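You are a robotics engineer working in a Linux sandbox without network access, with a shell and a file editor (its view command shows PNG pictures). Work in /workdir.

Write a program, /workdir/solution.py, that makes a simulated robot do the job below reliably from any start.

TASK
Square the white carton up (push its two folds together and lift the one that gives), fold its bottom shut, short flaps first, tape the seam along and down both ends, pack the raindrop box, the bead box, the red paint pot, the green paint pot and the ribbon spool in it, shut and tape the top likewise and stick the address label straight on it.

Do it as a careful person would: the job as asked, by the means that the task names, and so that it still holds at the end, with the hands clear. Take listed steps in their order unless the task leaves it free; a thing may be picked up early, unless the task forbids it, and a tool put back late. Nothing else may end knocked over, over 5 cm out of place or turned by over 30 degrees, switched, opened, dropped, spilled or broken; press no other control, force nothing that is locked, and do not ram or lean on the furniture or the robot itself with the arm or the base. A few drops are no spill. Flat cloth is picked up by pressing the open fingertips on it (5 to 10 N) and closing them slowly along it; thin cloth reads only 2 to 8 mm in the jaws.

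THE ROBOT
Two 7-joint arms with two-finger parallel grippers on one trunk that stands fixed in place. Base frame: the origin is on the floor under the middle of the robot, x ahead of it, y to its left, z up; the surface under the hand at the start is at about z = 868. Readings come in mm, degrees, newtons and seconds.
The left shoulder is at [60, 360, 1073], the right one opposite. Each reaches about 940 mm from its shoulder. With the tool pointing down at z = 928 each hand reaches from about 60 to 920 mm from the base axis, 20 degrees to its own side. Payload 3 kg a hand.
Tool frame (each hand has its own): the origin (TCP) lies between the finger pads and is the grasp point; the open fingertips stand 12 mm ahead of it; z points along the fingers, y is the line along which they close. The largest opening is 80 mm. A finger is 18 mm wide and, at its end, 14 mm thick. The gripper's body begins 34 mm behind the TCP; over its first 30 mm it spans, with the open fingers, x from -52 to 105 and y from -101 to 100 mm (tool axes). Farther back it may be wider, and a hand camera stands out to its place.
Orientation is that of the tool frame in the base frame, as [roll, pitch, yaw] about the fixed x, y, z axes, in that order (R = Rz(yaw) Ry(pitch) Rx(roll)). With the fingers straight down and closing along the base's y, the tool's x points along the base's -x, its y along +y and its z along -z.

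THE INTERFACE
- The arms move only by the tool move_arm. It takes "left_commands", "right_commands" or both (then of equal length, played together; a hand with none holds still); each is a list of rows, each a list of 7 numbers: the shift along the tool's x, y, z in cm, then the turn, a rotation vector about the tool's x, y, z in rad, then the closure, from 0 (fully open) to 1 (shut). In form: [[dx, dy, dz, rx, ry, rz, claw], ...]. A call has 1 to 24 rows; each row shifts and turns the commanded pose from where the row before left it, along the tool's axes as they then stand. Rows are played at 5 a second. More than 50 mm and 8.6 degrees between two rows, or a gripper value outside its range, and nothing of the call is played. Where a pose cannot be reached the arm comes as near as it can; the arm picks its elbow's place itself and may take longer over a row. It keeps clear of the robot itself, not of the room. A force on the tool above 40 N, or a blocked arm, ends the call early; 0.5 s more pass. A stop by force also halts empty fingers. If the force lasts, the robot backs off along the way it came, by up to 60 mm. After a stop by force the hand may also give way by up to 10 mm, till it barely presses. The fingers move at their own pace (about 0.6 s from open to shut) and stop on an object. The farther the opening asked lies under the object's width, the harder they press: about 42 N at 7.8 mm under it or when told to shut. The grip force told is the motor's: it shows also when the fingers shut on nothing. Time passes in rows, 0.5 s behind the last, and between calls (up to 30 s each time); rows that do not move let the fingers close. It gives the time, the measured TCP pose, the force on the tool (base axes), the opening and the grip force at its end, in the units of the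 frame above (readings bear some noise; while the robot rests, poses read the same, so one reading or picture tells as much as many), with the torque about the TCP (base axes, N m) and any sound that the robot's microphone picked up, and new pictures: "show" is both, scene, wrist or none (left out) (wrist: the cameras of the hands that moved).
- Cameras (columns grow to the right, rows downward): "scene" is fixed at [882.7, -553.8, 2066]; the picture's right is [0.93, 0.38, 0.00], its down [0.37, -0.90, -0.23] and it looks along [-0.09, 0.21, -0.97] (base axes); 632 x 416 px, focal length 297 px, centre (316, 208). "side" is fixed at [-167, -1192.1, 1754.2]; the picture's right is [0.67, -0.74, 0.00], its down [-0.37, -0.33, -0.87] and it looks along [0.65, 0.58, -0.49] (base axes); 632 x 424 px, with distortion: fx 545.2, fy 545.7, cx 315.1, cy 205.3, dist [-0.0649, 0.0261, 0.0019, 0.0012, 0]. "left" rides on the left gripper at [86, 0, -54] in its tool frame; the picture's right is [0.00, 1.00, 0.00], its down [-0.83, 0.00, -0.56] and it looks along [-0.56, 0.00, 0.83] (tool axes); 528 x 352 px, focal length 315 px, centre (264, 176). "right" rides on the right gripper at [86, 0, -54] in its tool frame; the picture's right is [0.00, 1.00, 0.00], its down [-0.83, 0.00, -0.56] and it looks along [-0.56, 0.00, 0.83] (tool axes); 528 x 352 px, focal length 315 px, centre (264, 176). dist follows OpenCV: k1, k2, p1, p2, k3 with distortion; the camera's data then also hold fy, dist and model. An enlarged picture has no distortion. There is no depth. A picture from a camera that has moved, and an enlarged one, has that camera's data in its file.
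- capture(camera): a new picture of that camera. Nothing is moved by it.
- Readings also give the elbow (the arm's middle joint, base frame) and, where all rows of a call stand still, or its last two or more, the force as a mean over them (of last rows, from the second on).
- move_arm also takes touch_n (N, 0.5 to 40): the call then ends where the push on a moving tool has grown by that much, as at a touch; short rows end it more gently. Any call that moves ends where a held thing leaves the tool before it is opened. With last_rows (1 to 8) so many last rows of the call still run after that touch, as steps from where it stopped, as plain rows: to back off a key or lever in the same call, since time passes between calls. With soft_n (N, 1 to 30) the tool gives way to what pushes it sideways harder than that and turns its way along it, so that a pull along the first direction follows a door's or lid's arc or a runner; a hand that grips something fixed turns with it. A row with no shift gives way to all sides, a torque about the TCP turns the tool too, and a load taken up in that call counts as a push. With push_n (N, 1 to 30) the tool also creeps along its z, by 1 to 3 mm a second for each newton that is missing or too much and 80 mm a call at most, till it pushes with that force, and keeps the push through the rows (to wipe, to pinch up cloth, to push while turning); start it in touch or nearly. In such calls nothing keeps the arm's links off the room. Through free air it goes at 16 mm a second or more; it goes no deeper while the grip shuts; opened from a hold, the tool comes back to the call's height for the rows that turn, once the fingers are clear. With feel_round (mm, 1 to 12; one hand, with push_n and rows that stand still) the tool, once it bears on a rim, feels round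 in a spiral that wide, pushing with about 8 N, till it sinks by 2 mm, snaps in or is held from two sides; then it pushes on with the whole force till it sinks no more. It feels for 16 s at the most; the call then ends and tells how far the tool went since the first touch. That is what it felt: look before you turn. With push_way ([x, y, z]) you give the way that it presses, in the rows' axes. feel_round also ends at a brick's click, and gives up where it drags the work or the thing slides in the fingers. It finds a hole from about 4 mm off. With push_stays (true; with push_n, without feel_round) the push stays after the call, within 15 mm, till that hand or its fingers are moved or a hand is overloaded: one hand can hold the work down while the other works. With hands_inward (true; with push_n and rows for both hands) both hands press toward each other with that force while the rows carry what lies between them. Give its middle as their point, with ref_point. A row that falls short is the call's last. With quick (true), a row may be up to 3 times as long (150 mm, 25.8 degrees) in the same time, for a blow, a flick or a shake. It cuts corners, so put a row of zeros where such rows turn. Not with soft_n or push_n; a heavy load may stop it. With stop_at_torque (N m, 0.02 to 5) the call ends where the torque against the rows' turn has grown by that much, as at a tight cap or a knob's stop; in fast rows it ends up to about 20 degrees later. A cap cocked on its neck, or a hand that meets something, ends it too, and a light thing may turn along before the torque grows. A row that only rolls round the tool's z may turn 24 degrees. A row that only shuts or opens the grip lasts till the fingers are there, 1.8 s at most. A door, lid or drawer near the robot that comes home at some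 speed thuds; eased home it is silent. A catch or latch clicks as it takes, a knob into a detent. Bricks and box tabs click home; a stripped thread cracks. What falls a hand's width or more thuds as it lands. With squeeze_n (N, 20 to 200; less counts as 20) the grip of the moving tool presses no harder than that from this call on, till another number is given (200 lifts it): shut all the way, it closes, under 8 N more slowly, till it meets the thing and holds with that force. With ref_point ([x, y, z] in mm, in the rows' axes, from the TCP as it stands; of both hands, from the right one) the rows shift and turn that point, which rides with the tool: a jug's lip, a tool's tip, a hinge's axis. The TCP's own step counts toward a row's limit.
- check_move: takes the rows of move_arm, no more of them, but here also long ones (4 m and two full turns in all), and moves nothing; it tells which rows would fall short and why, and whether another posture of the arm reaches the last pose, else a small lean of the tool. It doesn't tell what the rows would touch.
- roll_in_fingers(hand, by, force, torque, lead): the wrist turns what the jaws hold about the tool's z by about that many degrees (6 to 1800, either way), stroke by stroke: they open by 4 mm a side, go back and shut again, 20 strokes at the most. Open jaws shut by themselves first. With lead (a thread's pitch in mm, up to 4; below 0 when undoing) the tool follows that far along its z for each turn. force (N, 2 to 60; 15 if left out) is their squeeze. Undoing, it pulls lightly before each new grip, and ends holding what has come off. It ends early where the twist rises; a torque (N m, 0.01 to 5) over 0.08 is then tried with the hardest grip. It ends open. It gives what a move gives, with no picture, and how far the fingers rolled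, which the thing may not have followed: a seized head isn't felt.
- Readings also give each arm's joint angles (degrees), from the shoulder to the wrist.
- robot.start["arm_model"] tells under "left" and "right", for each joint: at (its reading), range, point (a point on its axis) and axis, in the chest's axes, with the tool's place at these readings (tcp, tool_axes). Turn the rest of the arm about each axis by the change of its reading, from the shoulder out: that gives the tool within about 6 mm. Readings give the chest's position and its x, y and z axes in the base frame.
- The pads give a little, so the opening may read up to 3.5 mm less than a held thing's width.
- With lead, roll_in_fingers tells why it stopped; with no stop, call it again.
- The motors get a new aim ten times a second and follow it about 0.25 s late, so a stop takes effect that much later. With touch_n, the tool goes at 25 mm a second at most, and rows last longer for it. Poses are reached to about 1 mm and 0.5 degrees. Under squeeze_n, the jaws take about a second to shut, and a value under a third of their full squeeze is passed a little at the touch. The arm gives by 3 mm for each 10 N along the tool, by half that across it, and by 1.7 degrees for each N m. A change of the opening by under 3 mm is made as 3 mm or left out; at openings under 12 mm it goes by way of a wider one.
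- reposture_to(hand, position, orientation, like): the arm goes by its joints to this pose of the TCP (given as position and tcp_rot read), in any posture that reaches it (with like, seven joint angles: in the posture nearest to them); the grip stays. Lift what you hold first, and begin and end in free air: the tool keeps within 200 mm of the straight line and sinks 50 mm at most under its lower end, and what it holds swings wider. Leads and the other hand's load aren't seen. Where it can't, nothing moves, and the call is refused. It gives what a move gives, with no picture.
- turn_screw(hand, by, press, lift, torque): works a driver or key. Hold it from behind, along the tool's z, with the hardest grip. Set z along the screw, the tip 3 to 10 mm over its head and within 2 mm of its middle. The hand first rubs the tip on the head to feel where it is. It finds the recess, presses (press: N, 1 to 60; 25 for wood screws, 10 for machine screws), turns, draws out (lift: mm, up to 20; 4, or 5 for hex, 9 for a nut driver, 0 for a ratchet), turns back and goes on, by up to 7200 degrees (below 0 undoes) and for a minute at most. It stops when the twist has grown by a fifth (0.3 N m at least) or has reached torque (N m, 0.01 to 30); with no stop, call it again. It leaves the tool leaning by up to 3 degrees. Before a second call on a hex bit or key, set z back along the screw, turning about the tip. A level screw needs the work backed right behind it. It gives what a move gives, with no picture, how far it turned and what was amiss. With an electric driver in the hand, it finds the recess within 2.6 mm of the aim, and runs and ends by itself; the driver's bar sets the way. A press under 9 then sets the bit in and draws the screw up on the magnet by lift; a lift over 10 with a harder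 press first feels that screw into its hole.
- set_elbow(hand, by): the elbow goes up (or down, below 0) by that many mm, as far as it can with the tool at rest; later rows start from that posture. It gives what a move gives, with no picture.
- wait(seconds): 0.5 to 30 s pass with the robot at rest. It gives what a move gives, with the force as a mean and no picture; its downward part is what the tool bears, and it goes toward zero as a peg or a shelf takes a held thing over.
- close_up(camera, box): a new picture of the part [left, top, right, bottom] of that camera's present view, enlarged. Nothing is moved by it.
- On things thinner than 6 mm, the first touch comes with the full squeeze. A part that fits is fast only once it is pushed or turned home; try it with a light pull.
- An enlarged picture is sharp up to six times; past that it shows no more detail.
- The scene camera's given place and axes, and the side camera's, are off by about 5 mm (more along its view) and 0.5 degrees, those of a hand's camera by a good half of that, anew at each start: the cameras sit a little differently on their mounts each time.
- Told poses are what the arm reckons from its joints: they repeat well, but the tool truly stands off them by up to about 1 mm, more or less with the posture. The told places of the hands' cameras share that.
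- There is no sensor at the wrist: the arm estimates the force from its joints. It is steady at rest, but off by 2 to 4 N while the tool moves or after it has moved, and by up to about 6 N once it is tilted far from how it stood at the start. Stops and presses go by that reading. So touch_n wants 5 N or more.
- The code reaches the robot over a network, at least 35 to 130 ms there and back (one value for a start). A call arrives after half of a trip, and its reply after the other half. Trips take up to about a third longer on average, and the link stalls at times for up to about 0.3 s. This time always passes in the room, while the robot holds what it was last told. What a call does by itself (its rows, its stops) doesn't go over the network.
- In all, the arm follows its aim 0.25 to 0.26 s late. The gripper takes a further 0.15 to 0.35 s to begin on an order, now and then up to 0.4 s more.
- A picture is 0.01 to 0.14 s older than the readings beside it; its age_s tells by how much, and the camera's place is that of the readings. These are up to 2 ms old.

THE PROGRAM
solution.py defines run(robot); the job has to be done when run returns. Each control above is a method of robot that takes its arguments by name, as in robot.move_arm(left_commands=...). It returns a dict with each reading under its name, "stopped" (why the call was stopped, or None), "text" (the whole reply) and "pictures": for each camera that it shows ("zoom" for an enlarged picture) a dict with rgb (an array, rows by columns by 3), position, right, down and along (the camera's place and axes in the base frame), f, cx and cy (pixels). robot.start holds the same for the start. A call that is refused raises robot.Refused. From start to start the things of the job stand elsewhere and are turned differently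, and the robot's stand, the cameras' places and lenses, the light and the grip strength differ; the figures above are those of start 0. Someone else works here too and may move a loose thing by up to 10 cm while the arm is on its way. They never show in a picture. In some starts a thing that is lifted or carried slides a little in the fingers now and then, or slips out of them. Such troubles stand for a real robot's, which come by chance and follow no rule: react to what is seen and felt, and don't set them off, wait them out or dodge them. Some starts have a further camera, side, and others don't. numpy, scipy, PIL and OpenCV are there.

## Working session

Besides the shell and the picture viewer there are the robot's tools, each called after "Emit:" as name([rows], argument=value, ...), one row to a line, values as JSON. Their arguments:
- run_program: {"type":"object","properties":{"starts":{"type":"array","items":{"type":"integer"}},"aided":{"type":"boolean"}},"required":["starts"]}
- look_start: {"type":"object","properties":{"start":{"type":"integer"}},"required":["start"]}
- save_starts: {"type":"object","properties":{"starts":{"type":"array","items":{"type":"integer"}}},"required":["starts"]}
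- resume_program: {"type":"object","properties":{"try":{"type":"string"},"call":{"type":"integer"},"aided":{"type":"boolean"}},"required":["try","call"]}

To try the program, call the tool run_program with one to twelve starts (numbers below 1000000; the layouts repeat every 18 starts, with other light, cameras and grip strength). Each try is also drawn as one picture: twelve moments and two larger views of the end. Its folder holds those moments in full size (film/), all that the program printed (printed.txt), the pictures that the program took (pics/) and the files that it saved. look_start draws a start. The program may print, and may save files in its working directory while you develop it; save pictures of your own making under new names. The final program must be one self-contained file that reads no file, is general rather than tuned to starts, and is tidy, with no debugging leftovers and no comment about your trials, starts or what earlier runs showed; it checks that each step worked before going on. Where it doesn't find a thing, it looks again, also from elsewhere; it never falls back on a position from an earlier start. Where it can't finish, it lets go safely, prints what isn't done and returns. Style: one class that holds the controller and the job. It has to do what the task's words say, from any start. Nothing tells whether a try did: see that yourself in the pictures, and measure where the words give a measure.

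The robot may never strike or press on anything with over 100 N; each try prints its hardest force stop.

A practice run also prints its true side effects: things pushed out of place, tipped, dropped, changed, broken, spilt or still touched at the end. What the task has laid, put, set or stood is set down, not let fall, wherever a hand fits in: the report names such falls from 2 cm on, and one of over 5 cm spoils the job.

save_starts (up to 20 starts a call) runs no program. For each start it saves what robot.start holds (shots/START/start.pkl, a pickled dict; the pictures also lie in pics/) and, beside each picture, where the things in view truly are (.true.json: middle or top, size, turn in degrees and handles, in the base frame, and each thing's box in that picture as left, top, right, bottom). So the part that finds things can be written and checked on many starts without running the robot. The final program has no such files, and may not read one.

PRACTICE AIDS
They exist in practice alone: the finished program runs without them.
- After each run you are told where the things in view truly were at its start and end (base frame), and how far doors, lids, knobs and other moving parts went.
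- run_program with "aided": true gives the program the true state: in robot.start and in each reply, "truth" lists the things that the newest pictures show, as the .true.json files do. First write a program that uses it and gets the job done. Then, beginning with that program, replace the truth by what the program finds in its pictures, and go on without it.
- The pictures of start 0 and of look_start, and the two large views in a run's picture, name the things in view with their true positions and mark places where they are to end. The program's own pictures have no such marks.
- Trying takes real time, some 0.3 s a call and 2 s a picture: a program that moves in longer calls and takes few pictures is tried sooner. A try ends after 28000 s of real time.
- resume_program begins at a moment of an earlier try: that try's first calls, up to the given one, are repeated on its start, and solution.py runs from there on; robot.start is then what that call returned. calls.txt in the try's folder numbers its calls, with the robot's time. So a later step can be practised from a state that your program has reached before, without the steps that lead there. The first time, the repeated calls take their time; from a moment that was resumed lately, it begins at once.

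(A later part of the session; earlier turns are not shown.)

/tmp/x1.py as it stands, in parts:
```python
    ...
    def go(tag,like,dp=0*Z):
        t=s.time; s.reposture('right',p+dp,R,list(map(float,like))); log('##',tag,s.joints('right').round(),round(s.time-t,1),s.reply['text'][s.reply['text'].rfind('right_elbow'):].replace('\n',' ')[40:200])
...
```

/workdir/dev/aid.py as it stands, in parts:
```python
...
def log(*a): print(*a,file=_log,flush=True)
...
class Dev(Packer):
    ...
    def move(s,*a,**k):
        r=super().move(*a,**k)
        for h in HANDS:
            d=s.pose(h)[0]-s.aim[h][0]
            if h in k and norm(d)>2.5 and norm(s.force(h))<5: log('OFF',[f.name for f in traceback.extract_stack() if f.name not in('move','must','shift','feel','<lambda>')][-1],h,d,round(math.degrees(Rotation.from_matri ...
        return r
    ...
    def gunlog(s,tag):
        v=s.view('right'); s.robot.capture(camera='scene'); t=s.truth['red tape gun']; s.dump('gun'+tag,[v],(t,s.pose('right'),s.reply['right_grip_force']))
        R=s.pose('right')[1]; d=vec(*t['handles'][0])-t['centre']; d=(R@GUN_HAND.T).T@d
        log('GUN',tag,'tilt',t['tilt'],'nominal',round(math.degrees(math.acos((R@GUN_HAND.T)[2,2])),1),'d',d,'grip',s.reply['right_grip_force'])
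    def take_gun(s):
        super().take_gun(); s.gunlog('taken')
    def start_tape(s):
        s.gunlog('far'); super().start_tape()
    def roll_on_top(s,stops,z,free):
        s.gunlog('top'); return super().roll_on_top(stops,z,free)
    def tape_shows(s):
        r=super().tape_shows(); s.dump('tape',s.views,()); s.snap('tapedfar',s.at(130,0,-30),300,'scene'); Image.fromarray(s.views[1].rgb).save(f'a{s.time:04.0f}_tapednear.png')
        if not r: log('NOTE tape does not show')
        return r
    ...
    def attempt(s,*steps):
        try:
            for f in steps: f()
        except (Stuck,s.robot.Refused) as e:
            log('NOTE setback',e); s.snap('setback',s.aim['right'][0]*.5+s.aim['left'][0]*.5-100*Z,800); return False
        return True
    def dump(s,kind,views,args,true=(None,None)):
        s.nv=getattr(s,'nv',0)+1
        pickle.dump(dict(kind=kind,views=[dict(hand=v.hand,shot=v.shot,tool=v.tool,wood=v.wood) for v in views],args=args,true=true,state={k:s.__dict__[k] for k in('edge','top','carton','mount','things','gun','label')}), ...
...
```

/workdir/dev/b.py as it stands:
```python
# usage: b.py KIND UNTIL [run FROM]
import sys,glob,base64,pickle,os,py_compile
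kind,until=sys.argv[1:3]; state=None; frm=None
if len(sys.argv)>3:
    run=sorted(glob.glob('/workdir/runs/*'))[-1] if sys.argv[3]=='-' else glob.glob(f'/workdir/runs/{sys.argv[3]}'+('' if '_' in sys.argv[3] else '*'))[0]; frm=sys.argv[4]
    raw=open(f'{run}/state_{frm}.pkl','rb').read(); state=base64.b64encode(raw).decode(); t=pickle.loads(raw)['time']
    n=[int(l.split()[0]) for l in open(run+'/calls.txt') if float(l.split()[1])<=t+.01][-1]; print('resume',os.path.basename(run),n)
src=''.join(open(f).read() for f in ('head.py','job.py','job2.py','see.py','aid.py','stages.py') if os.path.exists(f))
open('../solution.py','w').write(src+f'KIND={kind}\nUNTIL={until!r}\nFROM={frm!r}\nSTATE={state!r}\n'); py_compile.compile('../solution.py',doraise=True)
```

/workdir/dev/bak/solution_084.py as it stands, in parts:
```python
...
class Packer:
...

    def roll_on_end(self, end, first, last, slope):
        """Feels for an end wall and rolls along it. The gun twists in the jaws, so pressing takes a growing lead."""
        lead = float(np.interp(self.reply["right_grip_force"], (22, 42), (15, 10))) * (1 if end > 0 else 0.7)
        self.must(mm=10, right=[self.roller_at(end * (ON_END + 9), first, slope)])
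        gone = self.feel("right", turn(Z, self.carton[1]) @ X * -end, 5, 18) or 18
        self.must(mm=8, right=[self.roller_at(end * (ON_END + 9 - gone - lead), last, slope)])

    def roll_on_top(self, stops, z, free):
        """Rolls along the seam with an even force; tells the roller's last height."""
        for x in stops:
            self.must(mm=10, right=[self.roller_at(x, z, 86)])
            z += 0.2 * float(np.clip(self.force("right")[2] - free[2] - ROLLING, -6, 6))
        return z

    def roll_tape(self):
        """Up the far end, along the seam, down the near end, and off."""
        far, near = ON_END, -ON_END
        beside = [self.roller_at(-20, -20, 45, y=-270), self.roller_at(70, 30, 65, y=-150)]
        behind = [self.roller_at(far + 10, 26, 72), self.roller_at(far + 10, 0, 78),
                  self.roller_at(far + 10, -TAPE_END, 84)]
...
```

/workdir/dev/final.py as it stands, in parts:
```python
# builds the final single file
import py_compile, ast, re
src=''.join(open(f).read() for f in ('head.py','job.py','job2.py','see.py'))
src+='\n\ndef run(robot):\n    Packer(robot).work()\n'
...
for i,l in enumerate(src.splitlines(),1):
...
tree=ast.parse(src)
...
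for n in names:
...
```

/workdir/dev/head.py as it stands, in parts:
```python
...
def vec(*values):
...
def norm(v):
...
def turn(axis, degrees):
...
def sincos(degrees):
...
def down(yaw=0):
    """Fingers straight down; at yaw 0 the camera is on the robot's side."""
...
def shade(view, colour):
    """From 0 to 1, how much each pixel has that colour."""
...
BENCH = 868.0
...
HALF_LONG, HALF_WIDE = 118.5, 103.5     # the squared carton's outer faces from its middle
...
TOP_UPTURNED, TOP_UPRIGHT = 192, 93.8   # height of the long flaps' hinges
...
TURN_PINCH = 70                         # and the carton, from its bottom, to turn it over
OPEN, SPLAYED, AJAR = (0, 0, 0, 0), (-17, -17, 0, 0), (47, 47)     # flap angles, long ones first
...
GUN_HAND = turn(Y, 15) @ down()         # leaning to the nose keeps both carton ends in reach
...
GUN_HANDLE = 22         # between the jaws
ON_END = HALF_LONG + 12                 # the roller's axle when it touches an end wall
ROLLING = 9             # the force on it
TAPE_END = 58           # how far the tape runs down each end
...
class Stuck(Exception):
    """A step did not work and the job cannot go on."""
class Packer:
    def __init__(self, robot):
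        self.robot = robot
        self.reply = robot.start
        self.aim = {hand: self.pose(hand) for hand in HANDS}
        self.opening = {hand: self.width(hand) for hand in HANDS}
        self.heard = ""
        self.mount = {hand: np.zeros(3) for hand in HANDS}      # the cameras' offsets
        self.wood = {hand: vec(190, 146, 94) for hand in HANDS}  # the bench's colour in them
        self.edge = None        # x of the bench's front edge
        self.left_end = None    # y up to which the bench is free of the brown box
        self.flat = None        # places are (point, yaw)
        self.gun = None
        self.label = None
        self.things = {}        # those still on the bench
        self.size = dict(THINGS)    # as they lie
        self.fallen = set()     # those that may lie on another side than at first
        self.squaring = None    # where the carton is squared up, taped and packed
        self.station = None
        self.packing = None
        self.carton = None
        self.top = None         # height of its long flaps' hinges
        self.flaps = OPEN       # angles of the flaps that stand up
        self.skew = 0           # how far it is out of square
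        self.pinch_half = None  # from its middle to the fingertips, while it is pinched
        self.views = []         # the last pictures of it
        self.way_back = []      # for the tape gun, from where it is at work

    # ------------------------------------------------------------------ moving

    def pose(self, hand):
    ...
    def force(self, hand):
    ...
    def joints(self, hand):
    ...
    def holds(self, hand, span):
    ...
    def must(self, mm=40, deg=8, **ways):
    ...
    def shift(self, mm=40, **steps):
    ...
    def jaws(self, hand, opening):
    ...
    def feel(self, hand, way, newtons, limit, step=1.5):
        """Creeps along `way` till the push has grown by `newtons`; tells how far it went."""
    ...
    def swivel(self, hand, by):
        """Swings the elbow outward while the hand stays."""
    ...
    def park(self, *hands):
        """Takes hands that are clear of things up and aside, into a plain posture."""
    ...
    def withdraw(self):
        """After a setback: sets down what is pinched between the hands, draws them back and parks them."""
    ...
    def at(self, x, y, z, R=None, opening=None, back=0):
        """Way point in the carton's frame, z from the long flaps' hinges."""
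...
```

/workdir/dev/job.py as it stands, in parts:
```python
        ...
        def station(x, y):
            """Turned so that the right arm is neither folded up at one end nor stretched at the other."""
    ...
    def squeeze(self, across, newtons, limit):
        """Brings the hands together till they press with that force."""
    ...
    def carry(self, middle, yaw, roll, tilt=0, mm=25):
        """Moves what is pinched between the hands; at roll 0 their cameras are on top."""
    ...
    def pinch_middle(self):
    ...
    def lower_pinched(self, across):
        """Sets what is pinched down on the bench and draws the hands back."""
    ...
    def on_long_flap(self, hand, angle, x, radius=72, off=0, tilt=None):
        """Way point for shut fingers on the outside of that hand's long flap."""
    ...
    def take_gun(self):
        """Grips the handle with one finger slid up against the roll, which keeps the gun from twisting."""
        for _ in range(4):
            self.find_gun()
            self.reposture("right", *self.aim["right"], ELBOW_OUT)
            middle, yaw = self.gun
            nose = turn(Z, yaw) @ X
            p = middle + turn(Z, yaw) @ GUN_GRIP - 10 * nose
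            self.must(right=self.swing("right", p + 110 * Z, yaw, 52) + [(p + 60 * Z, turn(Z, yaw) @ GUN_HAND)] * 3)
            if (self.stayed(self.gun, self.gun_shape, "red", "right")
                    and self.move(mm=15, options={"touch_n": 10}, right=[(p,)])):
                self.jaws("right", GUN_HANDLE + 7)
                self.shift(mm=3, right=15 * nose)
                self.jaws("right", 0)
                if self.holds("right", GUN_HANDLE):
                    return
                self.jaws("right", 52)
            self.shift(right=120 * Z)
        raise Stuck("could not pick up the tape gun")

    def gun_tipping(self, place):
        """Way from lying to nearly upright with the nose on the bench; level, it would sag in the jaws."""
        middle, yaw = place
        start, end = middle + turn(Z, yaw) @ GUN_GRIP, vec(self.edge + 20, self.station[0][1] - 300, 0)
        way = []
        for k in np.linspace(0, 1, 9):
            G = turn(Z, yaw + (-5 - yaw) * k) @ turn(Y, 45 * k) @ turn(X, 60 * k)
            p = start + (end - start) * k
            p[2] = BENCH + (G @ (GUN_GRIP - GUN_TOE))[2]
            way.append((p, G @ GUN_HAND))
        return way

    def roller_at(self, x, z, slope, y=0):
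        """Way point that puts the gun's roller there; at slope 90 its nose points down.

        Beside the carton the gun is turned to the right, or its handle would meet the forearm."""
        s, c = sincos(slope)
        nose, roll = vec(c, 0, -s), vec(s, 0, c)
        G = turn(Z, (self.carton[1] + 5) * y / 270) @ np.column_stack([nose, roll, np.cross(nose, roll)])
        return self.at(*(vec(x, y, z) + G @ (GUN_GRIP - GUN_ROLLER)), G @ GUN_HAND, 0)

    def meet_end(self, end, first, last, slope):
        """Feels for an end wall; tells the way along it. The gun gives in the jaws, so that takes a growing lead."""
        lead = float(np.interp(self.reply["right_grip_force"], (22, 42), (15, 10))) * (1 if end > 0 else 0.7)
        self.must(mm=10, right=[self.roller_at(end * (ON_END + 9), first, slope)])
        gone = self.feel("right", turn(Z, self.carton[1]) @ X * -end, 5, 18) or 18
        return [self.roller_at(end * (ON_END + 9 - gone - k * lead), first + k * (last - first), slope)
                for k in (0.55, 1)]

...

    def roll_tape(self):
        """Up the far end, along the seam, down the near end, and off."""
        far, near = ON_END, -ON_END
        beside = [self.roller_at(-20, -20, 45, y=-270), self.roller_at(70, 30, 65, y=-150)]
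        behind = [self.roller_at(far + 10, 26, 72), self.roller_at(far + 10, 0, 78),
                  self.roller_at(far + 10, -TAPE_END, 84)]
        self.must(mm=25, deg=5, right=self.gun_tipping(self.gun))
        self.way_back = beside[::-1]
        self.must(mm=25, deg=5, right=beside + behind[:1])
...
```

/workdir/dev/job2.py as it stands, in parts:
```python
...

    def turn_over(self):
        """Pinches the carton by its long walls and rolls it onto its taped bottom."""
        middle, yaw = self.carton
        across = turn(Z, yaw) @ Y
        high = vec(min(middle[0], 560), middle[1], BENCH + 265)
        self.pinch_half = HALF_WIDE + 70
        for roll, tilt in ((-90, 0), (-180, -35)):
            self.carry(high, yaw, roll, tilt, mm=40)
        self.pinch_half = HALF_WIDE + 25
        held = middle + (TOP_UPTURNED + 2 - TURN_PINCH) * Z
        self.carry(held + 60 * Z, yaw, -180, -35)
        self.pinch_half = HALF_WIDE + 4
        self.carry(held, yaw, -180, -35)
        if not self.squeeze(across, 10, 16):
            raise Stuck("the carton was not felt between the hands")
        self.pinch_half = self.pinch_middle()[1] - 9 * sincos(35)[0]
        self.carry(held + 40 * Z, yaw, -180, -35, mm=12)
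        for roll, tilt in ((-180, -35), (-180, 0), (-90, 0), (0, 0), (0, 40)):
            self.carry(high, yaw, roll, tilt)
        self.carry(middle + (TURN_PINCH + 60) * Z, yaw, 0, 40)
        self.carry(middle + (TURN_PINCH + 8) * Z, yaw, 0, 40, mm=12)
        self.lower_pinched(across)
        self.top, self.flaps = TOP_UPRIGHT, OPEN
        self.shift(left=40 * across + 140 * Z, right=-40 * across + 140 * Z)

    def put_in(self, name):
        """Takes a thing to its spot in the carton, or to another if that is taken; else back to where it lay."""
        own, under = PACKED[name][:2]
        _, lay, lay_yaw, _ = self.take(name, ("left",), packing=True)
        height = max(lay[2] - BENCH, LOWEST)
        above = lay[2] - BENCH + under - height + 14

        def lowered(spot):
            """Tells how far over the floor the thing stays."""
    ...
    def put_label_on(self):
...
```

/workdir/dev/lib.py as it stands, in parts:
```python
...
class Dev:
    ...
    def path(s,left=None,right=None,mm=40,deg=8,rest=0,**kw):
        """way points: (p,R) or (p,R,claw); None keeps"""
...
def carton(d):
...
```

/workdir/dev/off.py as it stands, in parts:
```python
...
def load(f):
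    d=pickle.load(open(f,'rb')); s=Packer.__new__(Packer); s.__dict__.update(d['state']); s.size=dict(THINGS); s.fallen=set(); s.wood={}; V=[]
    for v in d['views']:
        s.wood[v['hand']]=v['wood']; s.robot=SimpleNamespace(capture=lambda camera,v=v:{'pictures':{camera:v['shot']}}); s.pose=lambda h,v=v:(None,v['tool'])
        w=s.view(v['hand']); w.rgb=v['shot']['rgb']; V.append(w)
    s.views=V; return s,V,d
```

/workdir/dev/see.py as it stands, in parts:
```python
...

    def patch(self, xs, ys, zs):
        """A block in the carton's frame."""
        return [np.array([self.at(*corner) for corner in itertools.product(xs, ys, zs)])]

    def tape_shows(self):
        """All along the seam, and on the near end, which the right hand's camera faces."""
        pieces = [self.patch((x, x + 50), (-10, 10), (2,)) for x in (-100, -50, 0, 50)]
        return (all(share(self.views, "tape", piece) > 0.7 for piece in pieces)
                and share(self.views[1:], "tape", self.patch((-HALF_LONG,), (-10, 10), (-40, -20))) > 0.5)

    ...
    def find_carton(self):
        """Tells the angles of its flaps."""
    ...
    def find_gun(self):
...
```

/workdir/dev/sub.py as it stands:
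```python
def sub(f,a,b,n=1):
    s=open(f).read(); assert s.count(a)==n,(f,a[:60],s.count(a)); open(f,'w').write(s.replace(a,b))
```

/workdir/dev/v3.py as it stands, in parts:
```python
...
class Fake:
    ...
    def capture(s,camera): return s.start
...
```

```bash
cd /workdir/dev
cat > e_tmp.py <<'EOF'
from sub import sub
sub('head.py','''        self.way_back = []      # for the tape gun, from where it is at work
''','''        self.way_back = []      # for the tape gun, from where it is at work
        self.seated = None      # how wide its handle looked when it was gripped
        self.sag = 0            # how far it has turned in the jaws since
''')
sub('job.py','''                if self.holds("right", GUN_HANDLE):
                    return
                self.jaws("right", 52)
''','''                if self.holds("right", GUN_HANDLE):
                    self.seated, self.sag = self.handle_width(), 0
                    return
                self.jaws("right", 52)
''')
sub('job.py','''    def gun_tipping(self, place):''','''    def check_gun(self):
        """Notes how far it has sagged in the jaws, which brings its handle nearer to the camera."""
        self.sag = 34 * math.log(self.handle_width() / self.seated)
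        if abs(self.sag) > 6:
            raise Stuck("the tape gun has slipped in the jaws")

    def gun_tipping(self, place):''')
sub('job.py','''G @ GUN_HAND, 0)
''','''G @ turn(Y, -self.sag) @ GUN_HAND, 0)
''')
a=open('job.py').read(); i=a.index('    def meet_end('); j=a.index('    def roll_on_top(')
a=a[:i]+'''    def roll_on_end(self, end, first, last, slope):
        """Feels for an end wall and rolls along it, anew till the tape is heard to take on the first half.

        The gun gives in the jaws, so keeping it on the wall takes a growing lead."""
        lead = float(np.interp(self.reply["right_grip_force"], (22, 42), (15, 10))) * (1 if end > 0 else 0.7)
        for _ in range(4):
            self.must(mm=10, right=[self.roller_at(end * (ON_END + 9), first, slope)])
            gone = self.feel("right", turn(Z, self.carton[1]) @ X * -end, 5, 18) or 18
            way = [self.roller_at(end * (ON_END + 9 - gone - k * lead), first + k * (last - first), slope)
                   for k in (0.55, 1)]
            self.heard = ""
            self.must(mm=8, right=way[:1])
            if "rip" in self.heard:
                self.must(mm=8, right=way[1:])
                return
            self.must(mm=10, right=[self.roller_at(end * (ON_END + 9), (first + last) / 2, slope)])
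        raise Stuck("the tape does not stick")

'''+a[j:]
i=a.index('    def roll_tape(')
a=a[:i]+'''    def roll_over_edge(self, z):
        """Tips the gun back over the near edge, with the shoulder turned so that the handle passes it."""
        for x, slope in ((HALF_LONG, 84), (ON_END - 7, 62), (ON_END - 3, 40)):
            self.must(mm=10, deg=6, right=[self.roller_at(-x, z, slope)])
            shoulder, lean = self.joints("right")[:2]
            if shoulder < -20 and 2.5 < abs(lean) < 9:      # the upper arm is nearly upright, but not quite
                self.swivel("right", shoulder + 8)
        self.must(mm=10, deg=6, right=[self.roller_at(-ON_END - 8, 8, 30), self.roller_at(-ON_END - 9, -4, 27)])

    def roll_tape(self):
        """Up the far end, along the seam, down the near end, and off."""
        far, near = ON_END, -ON_END
        self.must(mm=25, deg=5, right=self.gun_tipping(self.gun))
        for stop in ((-20, TOP_UPTURNED - 20 - self.top, 45, -270), (70, 30, 65, -150), (far + 10, 26, 72)):
            self.way_back.insert(0, self.roller_at(*stop))
            self.must(mm=25, deg=5, right=self.way_back[:1])
            self.check_gun()
        beside = self.way_back[1:]
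        self.way_back.insert(0, self.roller_at(far + 10, 0, 78))
        self.must(mm=20, right=[self.way_back[0], self.roller_at(far + 10, -TAPE_END, 84),
                                self.roller_at(far + 9, -TAPE_END, 90)])
        free = self.force("right")
        self.roll_on_end(1, -TAPE_END, 0, 91)
        self.heard = ""
        self.must(mm=8, right=[self.roller_at(far, 2, 90), self.roller_at(far - 3, 20, 84)])
        self.way_back = [self.roller_at(40, 45, 80)] + beside
        self.check_gun()
        self.must(mm=8, right=[self.roller_at(HALF_LONG - 11, 20, 84)])
        gone = self.feel("right", -Z, ROLLING - 2, 16, step=1)
        if gone is None:
            raise Stuck("the tape gun did not meet the carton's top")
        z = self.roll_on_top((HALF_LONG - 16, 85, 55, 20, -20), 20 - gone, free)
        self.shift(left=15 * Z, right=2 * Z)       # pressed at rest, the gun would creep round in the jaws
        self.must(left=[self.at(-90, 100, 50, turn(Y, -30) @ down(), 0),
                        self.on_long_flap("left", 90, 0, 20, off=20, tilt=40),
                        self.on_long_flap("left", 90, 0, 20, off=4, tilt=40)])
        self.feel("left", -Z, 18, 14)
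        z = self.roll_on_top((-24, -55, -85, -HALF_LONG + 10), z, free)
        self.way_back = [self.roller_at(near - 105, -TAPE_END + 15, 78), self.roller_at(-200, -20, 70, y=-150),
                         self.roller_at(-90, -20, 45, y=-270)]
        self.roll_over_edge(z + 6)
        whole = "snap" not in self.heard
        self.roll_on_end(-1, -16, -TAPE_END, 27)
        self.must(mm=6, deg=4, right=[self.roller_at(near - 4, -TAPE_END, 30), self.roller_at(near - 5, -TAPE_END, 50)])
        self.must(mm=20, right=self.way_back[:1])
        if not whole:
            raise Stuck("the tape parted")

    def lay_gun(self, way):
        """Takes the gun along the way, as far as it stays in the jaws, and lets go."""
        for point in way:
            if self.holds("right", GUN_HANDLE):
                self.move(mm=25, deg=5, right=[point])
        self.way_back = []
        self.move(right=[(None, None, 52)] * 4 + [(self.aim["right"][0] + 120 * Z,)])

    def tidy_gun(self, home):
        """Slides the gun to its place, if it has come to lie elsewhere."""
        for _ in range(3):
            self.find_gun()
            if norm(self.gun[0] - home[0]) < 22 and abs(self.gun[1] - home[1]) < 12:
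                break
            self.take_gun()
            self.lay_gun(self.gun_tipping(home)[:1])
        self.park("right")

    def tape(self):
        """Tapes the seam and puts the gun back; if the gun slips out, it is picked up where it fell."""
        home = None
        for _ in range(5):
            if not self.attempt(self.fetch_carton):
                self.withdraw()
                self.find_carton()
            self.find_gun()
            done = self.attempt(self.hold_flaps)
            if done:
                self.take_gun()
                home = home or self.gun
                done = self.attempt(self.roll_tape)
                self.lay_gun(self.way_back + self.gun_tipping(home)[::-1])
            self.move(left=[(self.aim["left"][0] + 80 * Z,)])
            self.flaps = ()
            self.find_carton()
            if done and self.tape_shows():
                self.tidy_gun(home)
                return
            self.flaps = AJAR
            self.find_carton()
        raise Stuck("could not tape the seam")
'''
open('job.py','w').write(a)
a=open('job2.py').read(); i=a.index('    def turn_over('); j=a.index('    def put_in(')
a=a[:i]+'''    def pinch_carton(self, roll, tilt):
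        """Lifts the carton between the hands by its long walls; tells the point over it where it is free to turn."""
        middle, yaw = self.carton
        high = vec(min(middle[0], 560), middle[1], BENCH + 265)
        self.pinch_half = HALF_WIDE + 70
        for lean in ((-90, 0), (roll, tilt)):
            self.carry(high, yaw, *lean, mm=40)
        self.pinch_half = HALF_WIDE + 25
        held = middle + self.pinch_height() * Z
        self.carry(held + 60 * Z, yaw, roll, tilt)
        self.pinch_half = HALF_WIDE + 4
        self.carry(held, yaw, roll, tilt)
        if not self.squeeze(turn(Z, yaw) @ Y, 10, 16):
            raise Stuck("the carton was not felt between the hands")
        self.pinch_half = self.pinch_middle()[1] - 9 * abs(sincos(tilt)[0])
        self.carry(held + 40 * Z, yaw, roll, tilt, mm=12)
        return high

    def pinch_height(self):
        return TURN_PINCH if self.top == TOP_UPRIGHT else TOP_UPTURNED + 2 - TURN_PINCH

    def stand_carton(self, place):
        """Sets the pinched carton down there."""
        middle, yaw = self.carton = place
        across = turn(Z, yaw) @ Y
        self.carry(middle + (self.pinch_height() + 60) * Z, yaw, 0, 40)
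        self.carry(middle + (self.pinch_height() + 8) * Z, yaw, 0, 40, mm=12)
        self.lower_pinched(across)
        self.shift(left=40 * across + 140 * Z, right=-40 * across + 140 * Z)

    def fetch_carton(self):
        """Brings the folded carton back to where it is taped, if it has been pushed off."""
        if norm(self.carton[0] - self.station[0]) > 30 or abs(self.carton[1] - self.station[1]) > 11:
            self.pinch_carton(0, 40)
            self.stand_carton(self.station)
            self.find_carton()

    def turn_over(self):
        """Rolls the carton onto its taped bottom."""
        high = self.pinch_carton(-180, -35)
        for roll, tilt in ((-180, -35), (-180, 0), (-90, 0), (0, 0), (0, 40)):
            self.carry(high, self.carton[1], roll, tilt)
        self.top, self.flaps = TOP_UPRIGHT, OPEN
        self.stand_carton(self.carton)

'''+a[j:]
open('job2.py','w').write(a)
sub('see.py','''self.patch((-HALF_LONG,), (-10, 10), (-40, -20))) > 0.5)''','''self.patch((-HALF_LONG,), (-10, 10), (-42, -4))) > 0.7)''')
sub('see.py','''    def patch(self, xs, ys, zs):''','''    def handle_width(self):
        """Of the tape gun in the right hand, in pixels, along the upper rows of that hand's picture."""
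        view = self.view("right")
        red = np.maximum(shade(view, "red"), shade(view, "pink"))[:30] > 0.5
        pieces = ndimage.label(ndimage.binary_closing(red, np.ones((1, 9))), [[0, 0, 0], [1, 1, 1], [0, 0, 0]])[0]
        middle = pieces[:, [round(view.centre[0])]]
        return max(float(np.median(((pieces == middle) & (middle > 0)).sum(axis=1))), 1)

    def patch(self, xs, ys, zs):''')
sub('aid.py','''    def start_tape(s):
        s.gunlog('far'); super().start_tape()
''','''    def check_gun(s):
        try: super().check_gun()
        finally: log('SAG',round(s.sag,1)); s.dump('handle',[s.lastview],(s.seated,))
''')
sub('aid.py',"""'grip',s.reply['right_grip_force'])""","""'y',round((turn(Z,-s.carton[1])@(vec(*t['centre'])-s.carton[0]))[1]),'grip',s.reply['right_grip_force'])""")
EOF
python3 e_tmp.py; rm e_tmp.py; python3 final.py; cat > /tmp/t.py <<'EOF'
import sys; sys.path.insert(0,'/workdir/dev')
from off import *
for r in sorted(glob.glob('/workdir/runs/104_*')):
    o=r[-4:]
    for f in sorted(glob.glob(r+'/v*_gun[tf]*.pkl')):
        s,V,d=load(f); t,(p,R),g=d['args']; w=s.handle_width()
        if 'taken' in f: w0=w; o+=f' | {w}:'
        else: o+=f" [{t['tilt']-90} {34*math.log(w/w0):.1f}]"
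    print(o)
EOF
python3 /tmp/t.py
```

```text
1638 lines
1009 | 65.5: [0 17.0] [2 19.1] [2 19.1] | 63.5: [0 17.4] [3 20.3] [4 20.3]
1011 | 69.5: [0 18.3] [1 18.4] [1 18.3] | 63.5: [0 21.2] [1 22.1] [1 22.5]
2000 | 75.5: [0 13.9] [2 15.8] [2 15.8] | 78.0: | 76.5: [1 13.9] [3 15.6] [3 15.0]
2002 | 116.0: [0 -0.3] [1 0.9] [2 1.7] | 85.5: [0 9.5] [2 11.2] [2 11.5]
2008 | 88.5: [0 11.2] [0 11.5] [0 11.5] | 86.5: [1 11.7] [1 12.8] [1 12.2]
2009 | 79.0: [0 12.5] [2 14.2] [2 14.2] | 79.0: [0 12.8] [3 14.8] [3 14.2]
3001 | 83.5: [-4 2.2] [-5 1.4] [-5 2.4] | 83.5: [1 10.3] [2 11.5] [2 11.8]
3004 | 67.0: [0 19.2] [0 19.2] [0 19.2] | 68.5: [0 18.5] [0 18.5] [0 18.5] | 73.0: [0 16.9] [1 16.9] [1 17.0] | 71.0: [1 17.8] [1 17.8] [1 18.1] | 72.5: [0 17.1] [0 16.8] [0 16.8]
```

```bash
cd /workdir/dev; cat > /tmp/t.py <<'EOF'
import sys; sys.path.insert(0,'/workdir/dev')
from off import *
for r in ('104_start1011','104_start3004','104_start2002'):
  for f in sorted(glob.glob('/workdir/runs/'+r+'/v*_gun[tf]*.pkl'))[:2]:
    s,V,d=load(f); v=V[0]; sl=np.s_[15,190:345:7]
    print(f[-18:]); print(' R',(v.red[sl]*100).astype(int)); print(' B',(v.blue[sl]*100).astype(int)); print(' L',(v.light[sl]*100).astype(int))
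EOF
python3 /tmp/t.py
```

```text
/v029_guntaken.pkl
 R [ 15  41 101  93  58  49  56  59  61  64  68  68  72  75  78  89  88  53  75  20  20  19  19]
 B [-26 -30 -25 -15  -7  -7  -8  -8  -7 -10  -8 -10 -11 -10 -12 -13  -7  -1 -21 -30 -30 -30 -29]
 L [ -4   3  -3  -3   4   6   1  -1  -4  -5  -7 -10 -11 -14 -16 -19 -23 -17 -30 -45 -42 -36 -35]
11/v030_gunfar.pkl
 R [ -4  64  86  61  88  97  92  95  97  96  99 101  97  98  97  93  88  82  36   0   2   1   0]
 B [ -1   4   4  12   1  -4  -3  -5  -1  -4  -1  -5  -6  -3  -4  -6  -8 -10  -8 -15 -13 -14 -14]
 L [-46  -2  -6  -4 -10 -16 -15 -15 -14 -16 -15 -18 -14 -15 -17 -20 -24 -26 -14 -42 -44 -43 -44]
/v032_guntaken.pkl
 R [ 19 101 102  79  50  54  57  59  63  67  70  73  76  79  85  92  76  91  27  21  21  21  21]
 B [-32 -34 -20 -13 -10 -11 -11 -12 -12 -12 -12 -13 -14 -14 -15 -16  -4 -19 -37 -35 -36 -35 -35]
 L [ -3  -3  -1   2   8   3   0  -1  -3  -5  -7  -8  -9 -12 -14 -19 -17 -20 -25 -31 -26 -24 -20]
04/v033_gunfar.pkl
 R [ -6  90  65  60  97 103 104 103 103 106 106 106 106 106 104  98  96  85   5   1   2   2   2]
 B [ -3  -7  10  10  -7 -12 -14 -15 -13 -14 -14 -15 -16 -17 -18 -18 -19 -20 -12 -15 -15 -17 -17]
 L [ -8  17  17  17   9   7   7   7   8   7   6   6   5   6   3   0  -3  -9  27  10  -9 -28 -30]
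/v033_guntaken.pkl
 R [ 17  17  19  18  68 104  93  61  58  72  69  75  78  73  74  77  77  78  90  82  83  34  22]
 B [-28 -28 -28 -29 -41 -27 -13  -7 -10 -11 -11 -12  -9 -15 -11 -12 -12 -13 -11   3   1 -31 -30]
 L [ -1  -5  -7 -10  -6  -8  -2   4   2  -2  -1  -3  -5  -5  -5  -6  -7  -8 -14 -15 -20 -20 -29]
02/v034_gunfar.pkl
 R [  1  -2   0   0  37  94  57  92 111 108 111 110 113 113 106 110 114 117 105 102  92  22   9]
 B [-15 -20 -21 -19  -6 -14   0 -12 -28 -31 -34 -30 -30 -34 -34 -29 -33 -32 -38 -35 -32 -32 -33]
 L [-88 -38 -37 -63  22   4   7  -2  -9 -10  -9  -9 -12 -13  -9  -8 -10 -11 -12 -15 -22 -32 -54]
```

```bash
cd /workdir/dev; cat > e_tmp.py <<'EOF'
from sub import sub
sub('see.py','''        red = np.maximum(shade(view, "red"), shade(view, "pink"))[:30] > 0.5
        pieces = ndimage.label(ndimage.binary_closing(red, np.ones((1, 9))), [[0, 0, 0], [1, 1, 1], [0, 0, 0]])[0]
        middle = pieces[:, [round(view.centre[0])]]
        return max(float(np.median(((pieces == middle) & (middle > 0)).sum(axis=1))), 1)
''','''        red = ndimage.binary_closing((view.red + view.blue)[:30] > 0.25, np.ones((1, 9)))
        middle = round(view.centre[0])
        widths = red[:, middle:].cumprod(axis=1).sum(axis=1) + red[:, middle - 1::-1].cumprod(axis=1).sum(axis=1)
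        return max(float(np.median(widths)), 1)
''')
EOF
python3 e_tmp.py; rm e_tmp.py; cat > /tmp/t.py <<'EOF'
import sys; sys.path.insert(0,'/workdir/dev')
from off import *
for r in sorted(glob.glob('/workdir/runs/104_*')):
    o=r[-4:]
    for f in sorted(glob.glob(r+'/v*_gun[tf]*.pkl')):
        s,V,d=load(f); t,(p,R),g=d['args']; w=s.handle_width()
        if 'taken' in f: w0=w; o+=f' | {w}:'
        else: o+=f" [{t['tilt']-90} {34*math.log(w/w0):.1f}]"
    print(o)
EOF
python3 /tmp/t.py; python3 b.py Dev label 104_start3004 tape2
```

```text
1009 | 111.0: [0 0.0] [2 1.8] [2 1.8] | 109.0: [0 0.3] [3 2.7] [4 2.7]
1011 | 120.0: [0 0.6] [1 0.6] [1 0.3] | 119.0: [0 0.8] [1 1.5] [1 1.7]
2000 | 116.0: [0 0.1] [2 1.7] [2 1.7] | 114.0: | 115.0: [1 0.9] [3 2.3] [3 2.6]
2002 | 118.0: [0 -0.3] [1 0.9] [2 1.3] | 116.0: [0 0.0] [2 1.2] [2 1.4]
2008 | 122.0: [0 0.6] [0 0.8] [0 0.8] | 123.0: [1 0.4] [1 1.4] [1 0.8]
2009 | 115.0: [0 0.6] [2 2.0] [2 2.0] | 116.0: [0 0.3] [3 2.3] [3 2.0]
3001 | 115.0: [-4 -8.0] [-5 -8.7] [-5 -8.3] | 115.0: [1 0.6] [2 1.7] [2 1.4]
3004 | 119.0: [0 0.3] [0 0.3] [0 0.3] | 120.0: [0 0.1] [0 0.0] [0 0.3] | 121.0: [0 0.1] [1 0.6] [1 0.6] | 120.5: [1 0.4] [1 0.6] [1 0.8] | 120.0: [0 0.6] [0 0.6] [0 0.8]
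resume 104_start3004 741
```

Emit:
resume_program(try="104_start3004", call=741, aided=true)

```text
start 3004: the program ran to its end; ended at 1570 s after 216 calls; force stops 0; side effects: none; picture: runs/106_start3004/film.png
truly, at the start (base frame, mm): white carton middle [659.0, -290.0, 870.0], turned -108.0 degrees; raindrop box middle [674.0, 168.0, 884.0], turned -52.0 degrees; white carton inside top [622.0, -278.0, 971.0], turned -108.0 degrees; bead box middle [566.0, 32.0, 885.0], turned 126.0 degrees; red paint pot middle [486.0, -194.0, 890.0], turned -109.0 degrees; green paint pot middle [567.0, -48.0, 890.0], turned -76.0 degrees; ribbon spool middle [653.0, -52.0, 881.0], turned -156.0 degrees; address label middle [805.0, -77.0, 943.0], turned -84.0 degrees; white carton back bottom flap middle [506.0, -451.0, 881.0], turned to 0.0 degrees (shut 90.0, open 0.0); white carton right bottom flap middle [505.0, -466.0, 873.0], turned to -0.0 degrees (shut 90.0, open 0.0); white carton left bottom flap middle [576.0, -247.0, 877.0], turned to 0.0 degrees (shut 90.0, open 0.0); white carton front bottom flap middle [568.0, -261.0, 870.0], turned to 0.0 degrees (shut 90.0, open 0.0); white carton back wall middle [598.0, -480.0, 881.0], turned to 178.0 degrees (shut 90.0, open 0.0); white carton right wall middle [593.0, -495.0, 873.0], turned to 2.0 degrees (shut 90.0, open 0.0); white carton left wall middle [664.0, -276.0, 877.0], turned to 2.0 degrees (shut 90.0, open 0.0)
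truly, at the end (base frame, mm): white carton middle [503.0, -172.0, 915.0], turned 14.0 degrees; address label middle [515.0, -221.0, 963.0], turned -76.0 degrees; white carton left top flap middle [463.0, -287.0, 957.0], turned to 89.8 degrees (shut 90.0, open 0.0); white carton back top flap middle [540.0, -321.0, 961.0], turned to 89.7 degrees (shut 90.0, open 0.0); white carton left wall middle [414.0, -299.0, 915.0], turned to 89.7 degrees (shut 90.0, open 0.0); white carton back wall middle [552.0, -370.0, 915.0], turned to 90.3 degrees (shut 90.0, open 0.0); white carton front top flap middle [515.0, -222.0, 961.0], turned to 90.0 degrees (shut 90.0, open 0.0); white carton right top flap middle [592.0, -256.0, 957.0], turned to 89.8 degrees (shut 90.0, open 0.0); white carton back bottom flap middle [540.0, -321.0, 870.0], turned to 90.0 degrees (shut 90.0, open 0.0); open cardboard box middle [717.0, 478.0, 988.0], turned -87.0 degrees
truly, parts that move: white carton back bottom flap turns from 90 (shut) to 0 (open) degrees: 0 at the start, -23.2 to 90.2 on the way, 90 at the end; white carton right bottom flap turns from 90 (shut) to 0 (open) degrees: -0 at the start, -1.5 to 105.3 on the way, 89.8 at the end; white carton left bottom flap turns from 90 (shut) to 0 (open) degrees: 0 at the start, -0.2 to 106.7 on the way, 89.8 at the end; white carton front bottom flap turns from 90 (shut) to 0 (open) degrees: 0 at the start, -22.3 to 90.2 on the way, 90 at the end; white carton back wall turns from 90 (shut) to 0 (open) degrees: 178 at the start, 79.5 to 178 on the way, 90.3 at the end; white carton right wall turns from 90 (shut) to 0 (open) degrees: 2 at the start, 2 to 100.5 on the way, 89.7 at the end; white carton left wall turns from 90 (shut) to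 0 (open) degrees: 2 at the start, 2 to 100.5 on the way, 89.7 at the end; third bench drawer slides from 0 (shut) to 360 (open) mm: 0 at the start, 0 to 0 on the way, 0 at the end
```

```bash
cd /workdir/dev; ./G - tape2 label | cut -d'|' -f1 | grep 'SAG\|GUN\|NOTE\|STOP\|SHORT\|swivel\|over_edge\|roll_on_end\|STUCK\|SEE' | cut -c1-150; awk '$2>1195 && $2<1198' ../runs/104_start2000/calls.txt; cat > /tmp/x1.py <<'EOF'

def exp(s):
    s.cams={k:{**{a:(np.array(b) if isinstance(b,list) else b) for a,b in p.items() if a!='rgb'},'shape':p['rgb'].shape[:2]} for k in('scene','side') for p in [s.robot.capture(camera=k)['pictures'][k]]}
    s.find_carton(); s.tape(); s.put_label_on()
EOF
python3 x.py 104_start2000 tape2 /tmp/x1.py
```

```text
SEE gun 1 [0.1 -0.5 -0. ] (array([610.1, -762.5]), 12.0)
SEE gun 1 [0.7 -0.4 0. ] (array([610.7, -762.4]), 12.0)
GUN taken tilt 0 nominal 0.3 d [-93.6 -16.7 0.5] y -528 grip 44.1
SAG 0.6
SAG 0.1
SAG 0.0
1308 roll_tape.roll_on_end R[722 -195 1078] F[0 -4 -10] w22 
1313 roll_on_end.feel R[713 -197 1078] F[5 1 -7] w22 heard=rip 
1315 roll_tape.roll_on_end R[708 -198 1110] F[10 0 -11] w22 heard=snap, rip 
1316 roll_tape.roll_on_end R[704 -200 1135] F[11 0 -9] w22 heard=rip 
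SAG 0.6
GUN top tilt 90 nominal 89.3 d [-93.3 -17.2 2.1] y 2 grip 44.5
GUN top tilt 90 nominal 89.4 d [-94.3 -17.1 2. ] y 2 grip 44.4
1348 roll_tape.roll_over_edge R[449 -257 1157] F[3 -2 -9] w22 
1350 roll_tape.roll_over_edge R[380 -272 1149] F[3 -3 -7] w22 
1353 swivel.reposture R[381 -274 1149] F[1 -2 -8] w22 q[-10 -6 -10 143 65 125 11] e[100 -384 1396] 
1355 roll_tape.roll_over_edge R[318 -288 1116] F[2 -2 -7] w22 
1357 roll_tape.roll_over_edge R[280 -296 1064] F[2 -2 -6] w22 
1358 roll_tape.roll_on_end R[280 -296 1053] F[0 -1 -7] w22 
1364 roll_on_end.feel R[289 -294 1054] F[-5 -4 -8] w22 heard=rip 
1365 roll_tape.roll_on_end R[291 -294 1031] F[-8 -5 -4] w22 heard=rip 
1366 roll_tape.roll_on_end R[294 -292 1012] F[-10 -5 -3] w22 heard=snap, rip 
SEE carton 2 [0.2 0.7 0.7] (array([555.1, -232.4]), 13.7)
SEE gun 1 [0.4 -1.4 0.3] (array([613.4, -762.4]), 12.3)
736 1196.3 s reposture_to
```

Emit:
resume_program(try="104_start2000", call=736, aided=true)

```text
start 2000: the program ran to its end; ended at 1472 s after 188 calls; force stops 1, the hardest at 41 N; side effects: order label is still touched; picture: runs/107_start2000/film.png
truly, at the start (base frame, mm): white carton middle [663.0, -235.0, 870.0], turned -99.0 degrees; raindrop box middle [642.0, -40.0, 884.0], turned 88.0 degrees; white carton inside top [624.0, -229.0, 971.0], turned -99.0 degrees; bead box middle [606.0, 193.0, 885.0], turned 162.0 degrees; red paint pot middle [527.0, -31.0, 890.0], turned -79.0 degrees; green paint pot middle [500.0, 74.0, 890.0], turned 126.0 degrees; ribbon spool middle [609.0, 54.0, 881.0], turned 167.0 degrees; address label middle [763.0, 29.0, 943.0], turned -57.0 degrees; white carton back bottom flap middle [536.0, -417.0, 881.0], turned to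 0.0 degrees (shut 90.0, open 0.0); white carton right bottom flap middle [537.0, -432.0, 873.0], turned to -0.0 degrees (shut 90.0, open 0.0); white carton back wall middle [631.0, -432.0, 881.0], turned to 178.0 degrees (shut 90.0, open 0.0); white carton right wall middle [628.0, -447.0, 873.0], turned to 2.0 degrees (shut 90.0, open 0.0); white carton front bottom flap middle [568.0, -219.0, 870.0], turned to 0.0 degrees (shut 90.0, open 0.0); white carton left bottom flap middle [574.0, -205.0, 877.0], turned to 0.0 degrees (shut 90.0, open 0.0); label feeder middle [782.0, 42.0, 905.0], turned -57.0 degrees; white carton left wall middle [666.0, -220.0, 877.0], turned to 2.0 degrees (shut 90.0, open 0.0)
truly, at the end (base frame, mm): white carton middle [453.0, -197.0, 915.0], turned 43.0 degrees; white carton inside top [522.0, -272.0, 876.0], turned 43.0 degrees; address label middle [529.0, -191.0, 1055.0], turned -48.0 degrees; white carton front top flap middle [487.0, -235.0, 961.0], turned to 90.1 degrees (shut 90.0, open 0.0); white carton right top flap middle [571.0, -227.0, 957.0], turned to 89.8 degrees (shut 90.0, open 0.0); white carton left top flap middle [474.0, -317.0, 957.0], turned to 89.8 degrees (shut 90.0, open 0.0); white carton back top flap middle [557.0, -309.0, 961.0], turned to 89.9 degrees (shut 90.0, open 0.0); white carton right wall middle [608.0, -193.0, 915.0], turned to 89.7 degrees (shut 90.0, open 0.0); white carton left wall middle [437.0, -351.0, 915.0], turned to 89.7 degrees (shut 90.0, open 0.0); white carton right bottom flap middle [571.0, -227.0, 873.0], turned to 89.8 degrees (shut 90.0, open 0.0); white carton back wall middle [592.0, -346.0, 915.0], turned to 90.3 degrees (shut 90.0, open 0.0); label feeder middle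 [782.0, 42.0, 905.0], turned -57.0 degrees; third bench drawer middle [606.0, -92.0, 695.0], slid to 0.0 (shut 0.0, open 360.0)
truly, parts that move: white carton back bottom flap turns from 90 (shut) to 0 (open) degrees: 0 at the start, -22.3 to 90.2 on the way, 90 at the end; white carton right bottom flap turns from 90 (shut) to 0 (open) degrees: -0 at the start, -1.5 to 106.3 on the way, 89.8 at the end; white carton back wall turns from 90 (shut) to 0 (open) degrees: 178 at the start, 77.3 to 178 on the way, 90.3 at the end; white carton right wall turns from 90 (shut) to 0 (open) degrees: 2 at the start, 2 to 102.7 on the way, 89.7 at the end; white carton front bottom flap turns from 90 (shut) to 0 (open) degrees: 0 at the start, -21.1 to 90.2 on the way, 90 at the end; white carton left bottom flap turns from 90 (shut) to 0 (open) degrees: 0 at the start, -0.3 to 108.2 on the way, 89.8 at the end; white carton left wall turns from 90 (shut) to 0 (open) degrees: 2 at the start, 2 to 102.7 on the way, 89.7 at the end; third bench drawer slides from 0 (shut) to 360 (open) mm: 0 at the start, 0 to 0 on the way, 0 at the end
```

```bash
cd /workdir/dev; ./G - | grep 'SAG\|GUN\|NOTE\|STOP\|SHORT\|swivel\|pinch_carton\|stand_carton\|STUCK\|SEE' | cut -c1-125
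```

```text
NOTE moved white carton [-57. 19. 0.] to [491. -68. 915.] tilt 90 hands [641 530]
SEE carton 2 [0.4 1.3 0.7] (array([559.4, -142.3]), 42.7)
SEE carton 2 [0.4 1.7 1. ] (array([559.5, -141.9]), 43.0)
1219 pinch_carton.carry L[433 4 1134] F[2 3 0] w80 q5!0 R[686 -279 1134] F[1 -2 -1] w80 SHORT (row 17: joint 5 at its end (1 
NOTE setback a place is out of reach
1220 tape.withdraw L[434 4 1131] F[3 2 2] w80 q5!0 R[687 -278 1124] F[1 -2 1] w80 SHORT (row 1: joint 5 at its end (1 is at t
1223 tape.withdraw R[687 -280 1124] F[1 -4 0] w80 SHORT (row 4: the arm is stretched; short by 13.0 mm and 0.0 degrees) 
SEE carton 2 [0.6 1.4 0.8] (array([559.7, -142.1]), 42.8)
NOTE moved red tape gun [43. 9. 0.] to [661. -705. 897.] tilt 0 hands [1262 251]
NOTE moved carton leaflet [25. -7. 0.] to [914. -757. 1001.] tilt 0 hands [1365 383]
SEE gun 1 [0.5 -1.9 0.6] (array([661.5, -706.9]), 4.6)
SEE gun 1 [-0.3 -1.6 0.6] (array([660.7, -706.6]), 4.6)
SEE gun 1 [-0.6 -1.8 0.5] (array([660.4, -706.8]), 4.5)
GUN taken tilt 0 nominal 0.2 d [-94.5 -14.6 0. ] y -487 grip 19.5
SAG 1.0
SAG 0.9
SAG 0.3
SAG 3.3
GUN top tilt 91 nominal 86.6 d [-94.1 -17.1 6.7] y 2 grip 20.4
GUN top tilt 90 nominal 86.4 d [-94. -17.3 7. ] y 2 grip 20.0
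SEE carton 2 [-0.4 0.9 -0.2] (array([560. , -142.5]), 42.8)
SEE gun 1 [-0.1 -2.1 0. ] (array([663.9, -708.1]), 5.0)
SEE carton 2 [-0.8 0.7 0. ] (array([521.6, -270.7]), 43.0)
SEE label 1 [-2.7 -0.4 -0.1] (array([760.3, 28.6]), 32.9)
1472 put_label_on.stick_label L[498 -217 1105] F[-1 1 0] w0 SHORT (row 7: the arm would meet the other arm; short by 28.0 mm 
STUCK a place is out of reach
```

```bash
cd /workdir/dev; cat > e_tmp.py <<'EOF'
a=open('job2.py').read(); i=a.index('    def pinch_carton('); j=a.index('    def put_in(')
a=a[:i]+'''    def pinch_height(self):
        return TURN_PINCH if self.top == TOP_UPRIGHT else TOP_UPTURNED + 2 - TURN_PINCH

    def lean_hands(self, *leans, mm=25):
        """Takes both hands through (roll, tilt) pairs, high over the carton's place."""
        middle, yaw = self.carton
        for lean in leans:
            self.carry(vec(min(middle[0], 560), middle[1], BENCH + 265), yaw, *lean, mm=mm)

    def pinch_carton(self, *leans):
        """Lifts the carton between the hands by its long walls."""
        (middle, yaw), (roll, tilt) = self.carton, leans[-1]
        self.pinch_half = HALF_WIDE + 70
        self.lean_hands(*leans, mm=40)
        self.pinch_half = HALF_WIDE + 25
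        held = middle + self.pinch_height() * Z
        self.carry(held + 60 * Z, yaw, roll, tilt)
        self.pinch_half = HALF_WIDE + 4
        self.carry(held, yaw, roll, tilt)
        if not self.squeeze(turn(Z, yaw) @ Y, 10, 16):
            raise Stuck("the carton was not felt between the hands")
        self.pinch_half = self.pinch_middle()[1] - 9 * abs(sincos(tilt)[0])
        self.carry(held + 40 * Z, yaw, roll, tilt, mm=12)

    def stand_carton(self, place, lean):
        """Sets the pinched carton down there."""
        middle, yaw = self.carton = place
        across = turn(Z, yaw) @ Y
        self.carry(middle + (self.pinch_height() + 60) * Z, yaw, *lean)
        self.carry(middle + (self.pinch_height() + 8) * Z, yaw, *lean, mm=12)
        self.lower_pinched(across)
        self.shift(left=40 * across + 140 * Z, right=-40 * across + 140 * Z)

    def fetch_carton(self):
        """Brings the folded carton back to where it is taped, if it has been pushed off."""
        if norm(self.carton[0] - self.station[0]) > 30 or abs(self.carton[1] - self.station[1]) > 11:
            steep = -180, -72
            self.pinch_carton(steep)
            self.stand_carton(self.station, steep)
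            self.find_carton()

    def turn_over(self):
        """Rolls the carton onto its taped bottom."""
        self.pinch_carton((-90, 0), (-180, -35))
        self.lean_hands((-180, -35), (-180, 0), (-90, 0), (0, 0), (0, 40))
        self.top, self.flaps = TOP_UPRIGHT, OPEN
        self.stand_carton(self.carton, (0, 40))

'''+a[j:]
open('job2.py','w').write(a)
EOF
python3 e_tmp.py; rm e_tmp.py; python3 x.py 104_start2000 tape2 /tmp/x1.py
```

```text
(no output)
```

Emit:
resume_program(try="104_start2000", call=736, aided=true)

```text
start 2000: the program ran to its end; ended at 1553 s after 246 calls; force stops 0; side effects: none; picture: runs/108_start2000/film.png
truly, at the start (base frame, mm): white carton middle [663.0, -235.0, 870.0], turned -99.0 degrees; raindrop box middle [642.0, -40.0, 884.0], turned 88.0 degrees; white carton inside top [624.0, -229.0, 971.0], turned -99.0 degrees; bead box middle [606.0, 193.0, 885.0], turned 162.0 degrees; red paint pot middle [527.0, -31.0, 890.0], turned -79.0 degrees; green paint pot middle [500.0, 74.0, 890.0], turned 126.0 degrees; ribbon spool middle [609.0, 54.0, 881.0], turned 167.0 degrees; address label middle [763.0, 29.0, 943.0], turned -57.0 degrees; white carton back bottom flap middle [536.0, -417.0, 881.0], turned to 0.0 degrees (shut 90.0, open 0.0); white carton right bottom flap middle [537.0, -432.0, 873.0], turned to -0.0 degrees (shut 90.0, open 0.0); white carton back wall middle [631.0, -432.0, 881.0], turned to 178.0 degrees (shut 90.0, open 0.0); white carton right wall middle [628.0, -447.0, 873.0], turned to 2.0 degrees (shut 90.0, open 0.0); white carton front bottom flap middle [568.0, -219.0, 870.0], turned to 0.0 degrees (shut 90.0, open 0.0); white carton left bottom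 flap middle [574.0, -205.0, 877.0], turned to 0.0 degrees (shut 90.0, open 0.0); label feeder middle [782.0, 42.0, 905.0], turned -57.0 degrees; white carton left wall middle [666.0, -220.0, 877.0], turned to 2.0 degrees (shut 90.0, open 0.0)
truly, at the end (base frame, mm): white carton middle [528.0, -154.0, 915.0], turned 11.0 degrees; address label middle [533.0, -206.0, 963.0], turned -78.0 degrees; white carton left top flap middle [484.0, -267.0, 957.0], turned to 89.8 degrees (shut 90.0, open 0.0); white carton back top flap middle [559.0, -304.0, 961.0], turned to 89.7 degrees (shut 90.0, open 0.0); white carton left wall middle [434.0, -277.0, 915.0], turned to 89.7 degrees (shut 90.0, open 0.0); white carton back wall middle [569.0, -353.0, 915.0], turned to 90.3 degrees (shut 90.0, open 0.0); white carton front top flap middle [538.0, -204.0, 961.0], turned to 90.0 degrees (shut 90.0, open 0.0); open cardboard box middle [717.0, 528.0, 988.0], turned -87.0 degrees; white carton right top flap middle [613.0, -241.0, 957.0], turned to 89.8 degrees (shut 90.0, open 0.0)
truly, parts that move: white carton back bottom flap turns from 90 (shut) to 0 (open) degrees: 0 at the start, 0 to 0 on the way, 0 at the end; white carton right bottom flap turns from 90 (shut) to 0 (open) degrees: -0 at the start, -0 to 89.8 on the way, 89.8 at the end; white carton back wall turns from 90 (shut) to 0 (open) degrees: 178 at the start, 90.3 to 178 on the way, 90.3 at the end; white carton right wall turns from 90 (shut) to 0 (open) degrees: 2 at the start, 2 to 89.7 on the way, 89.7 at the end; white carton front bottom flap turns from 90 (shut) to 0 (open) degrees: 0 at the start, 0 to 0 on the way, 0 at the end; white carton left bottom flap turns from 90 (shut) to 0 (open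) degrees: 0 at the start, 0 to 0 on the way, 0 at the end; white carton left wall turns from 90 (shut) to 0 (open) degrees: 2 at the start, 2 to 89.7 on the way, 89.7 at the end; white carton left top flap turns from 90 (shut) to 0 (open) degrees: 88 at the start, 88 to 90 on the way, 89.8 at the end
```

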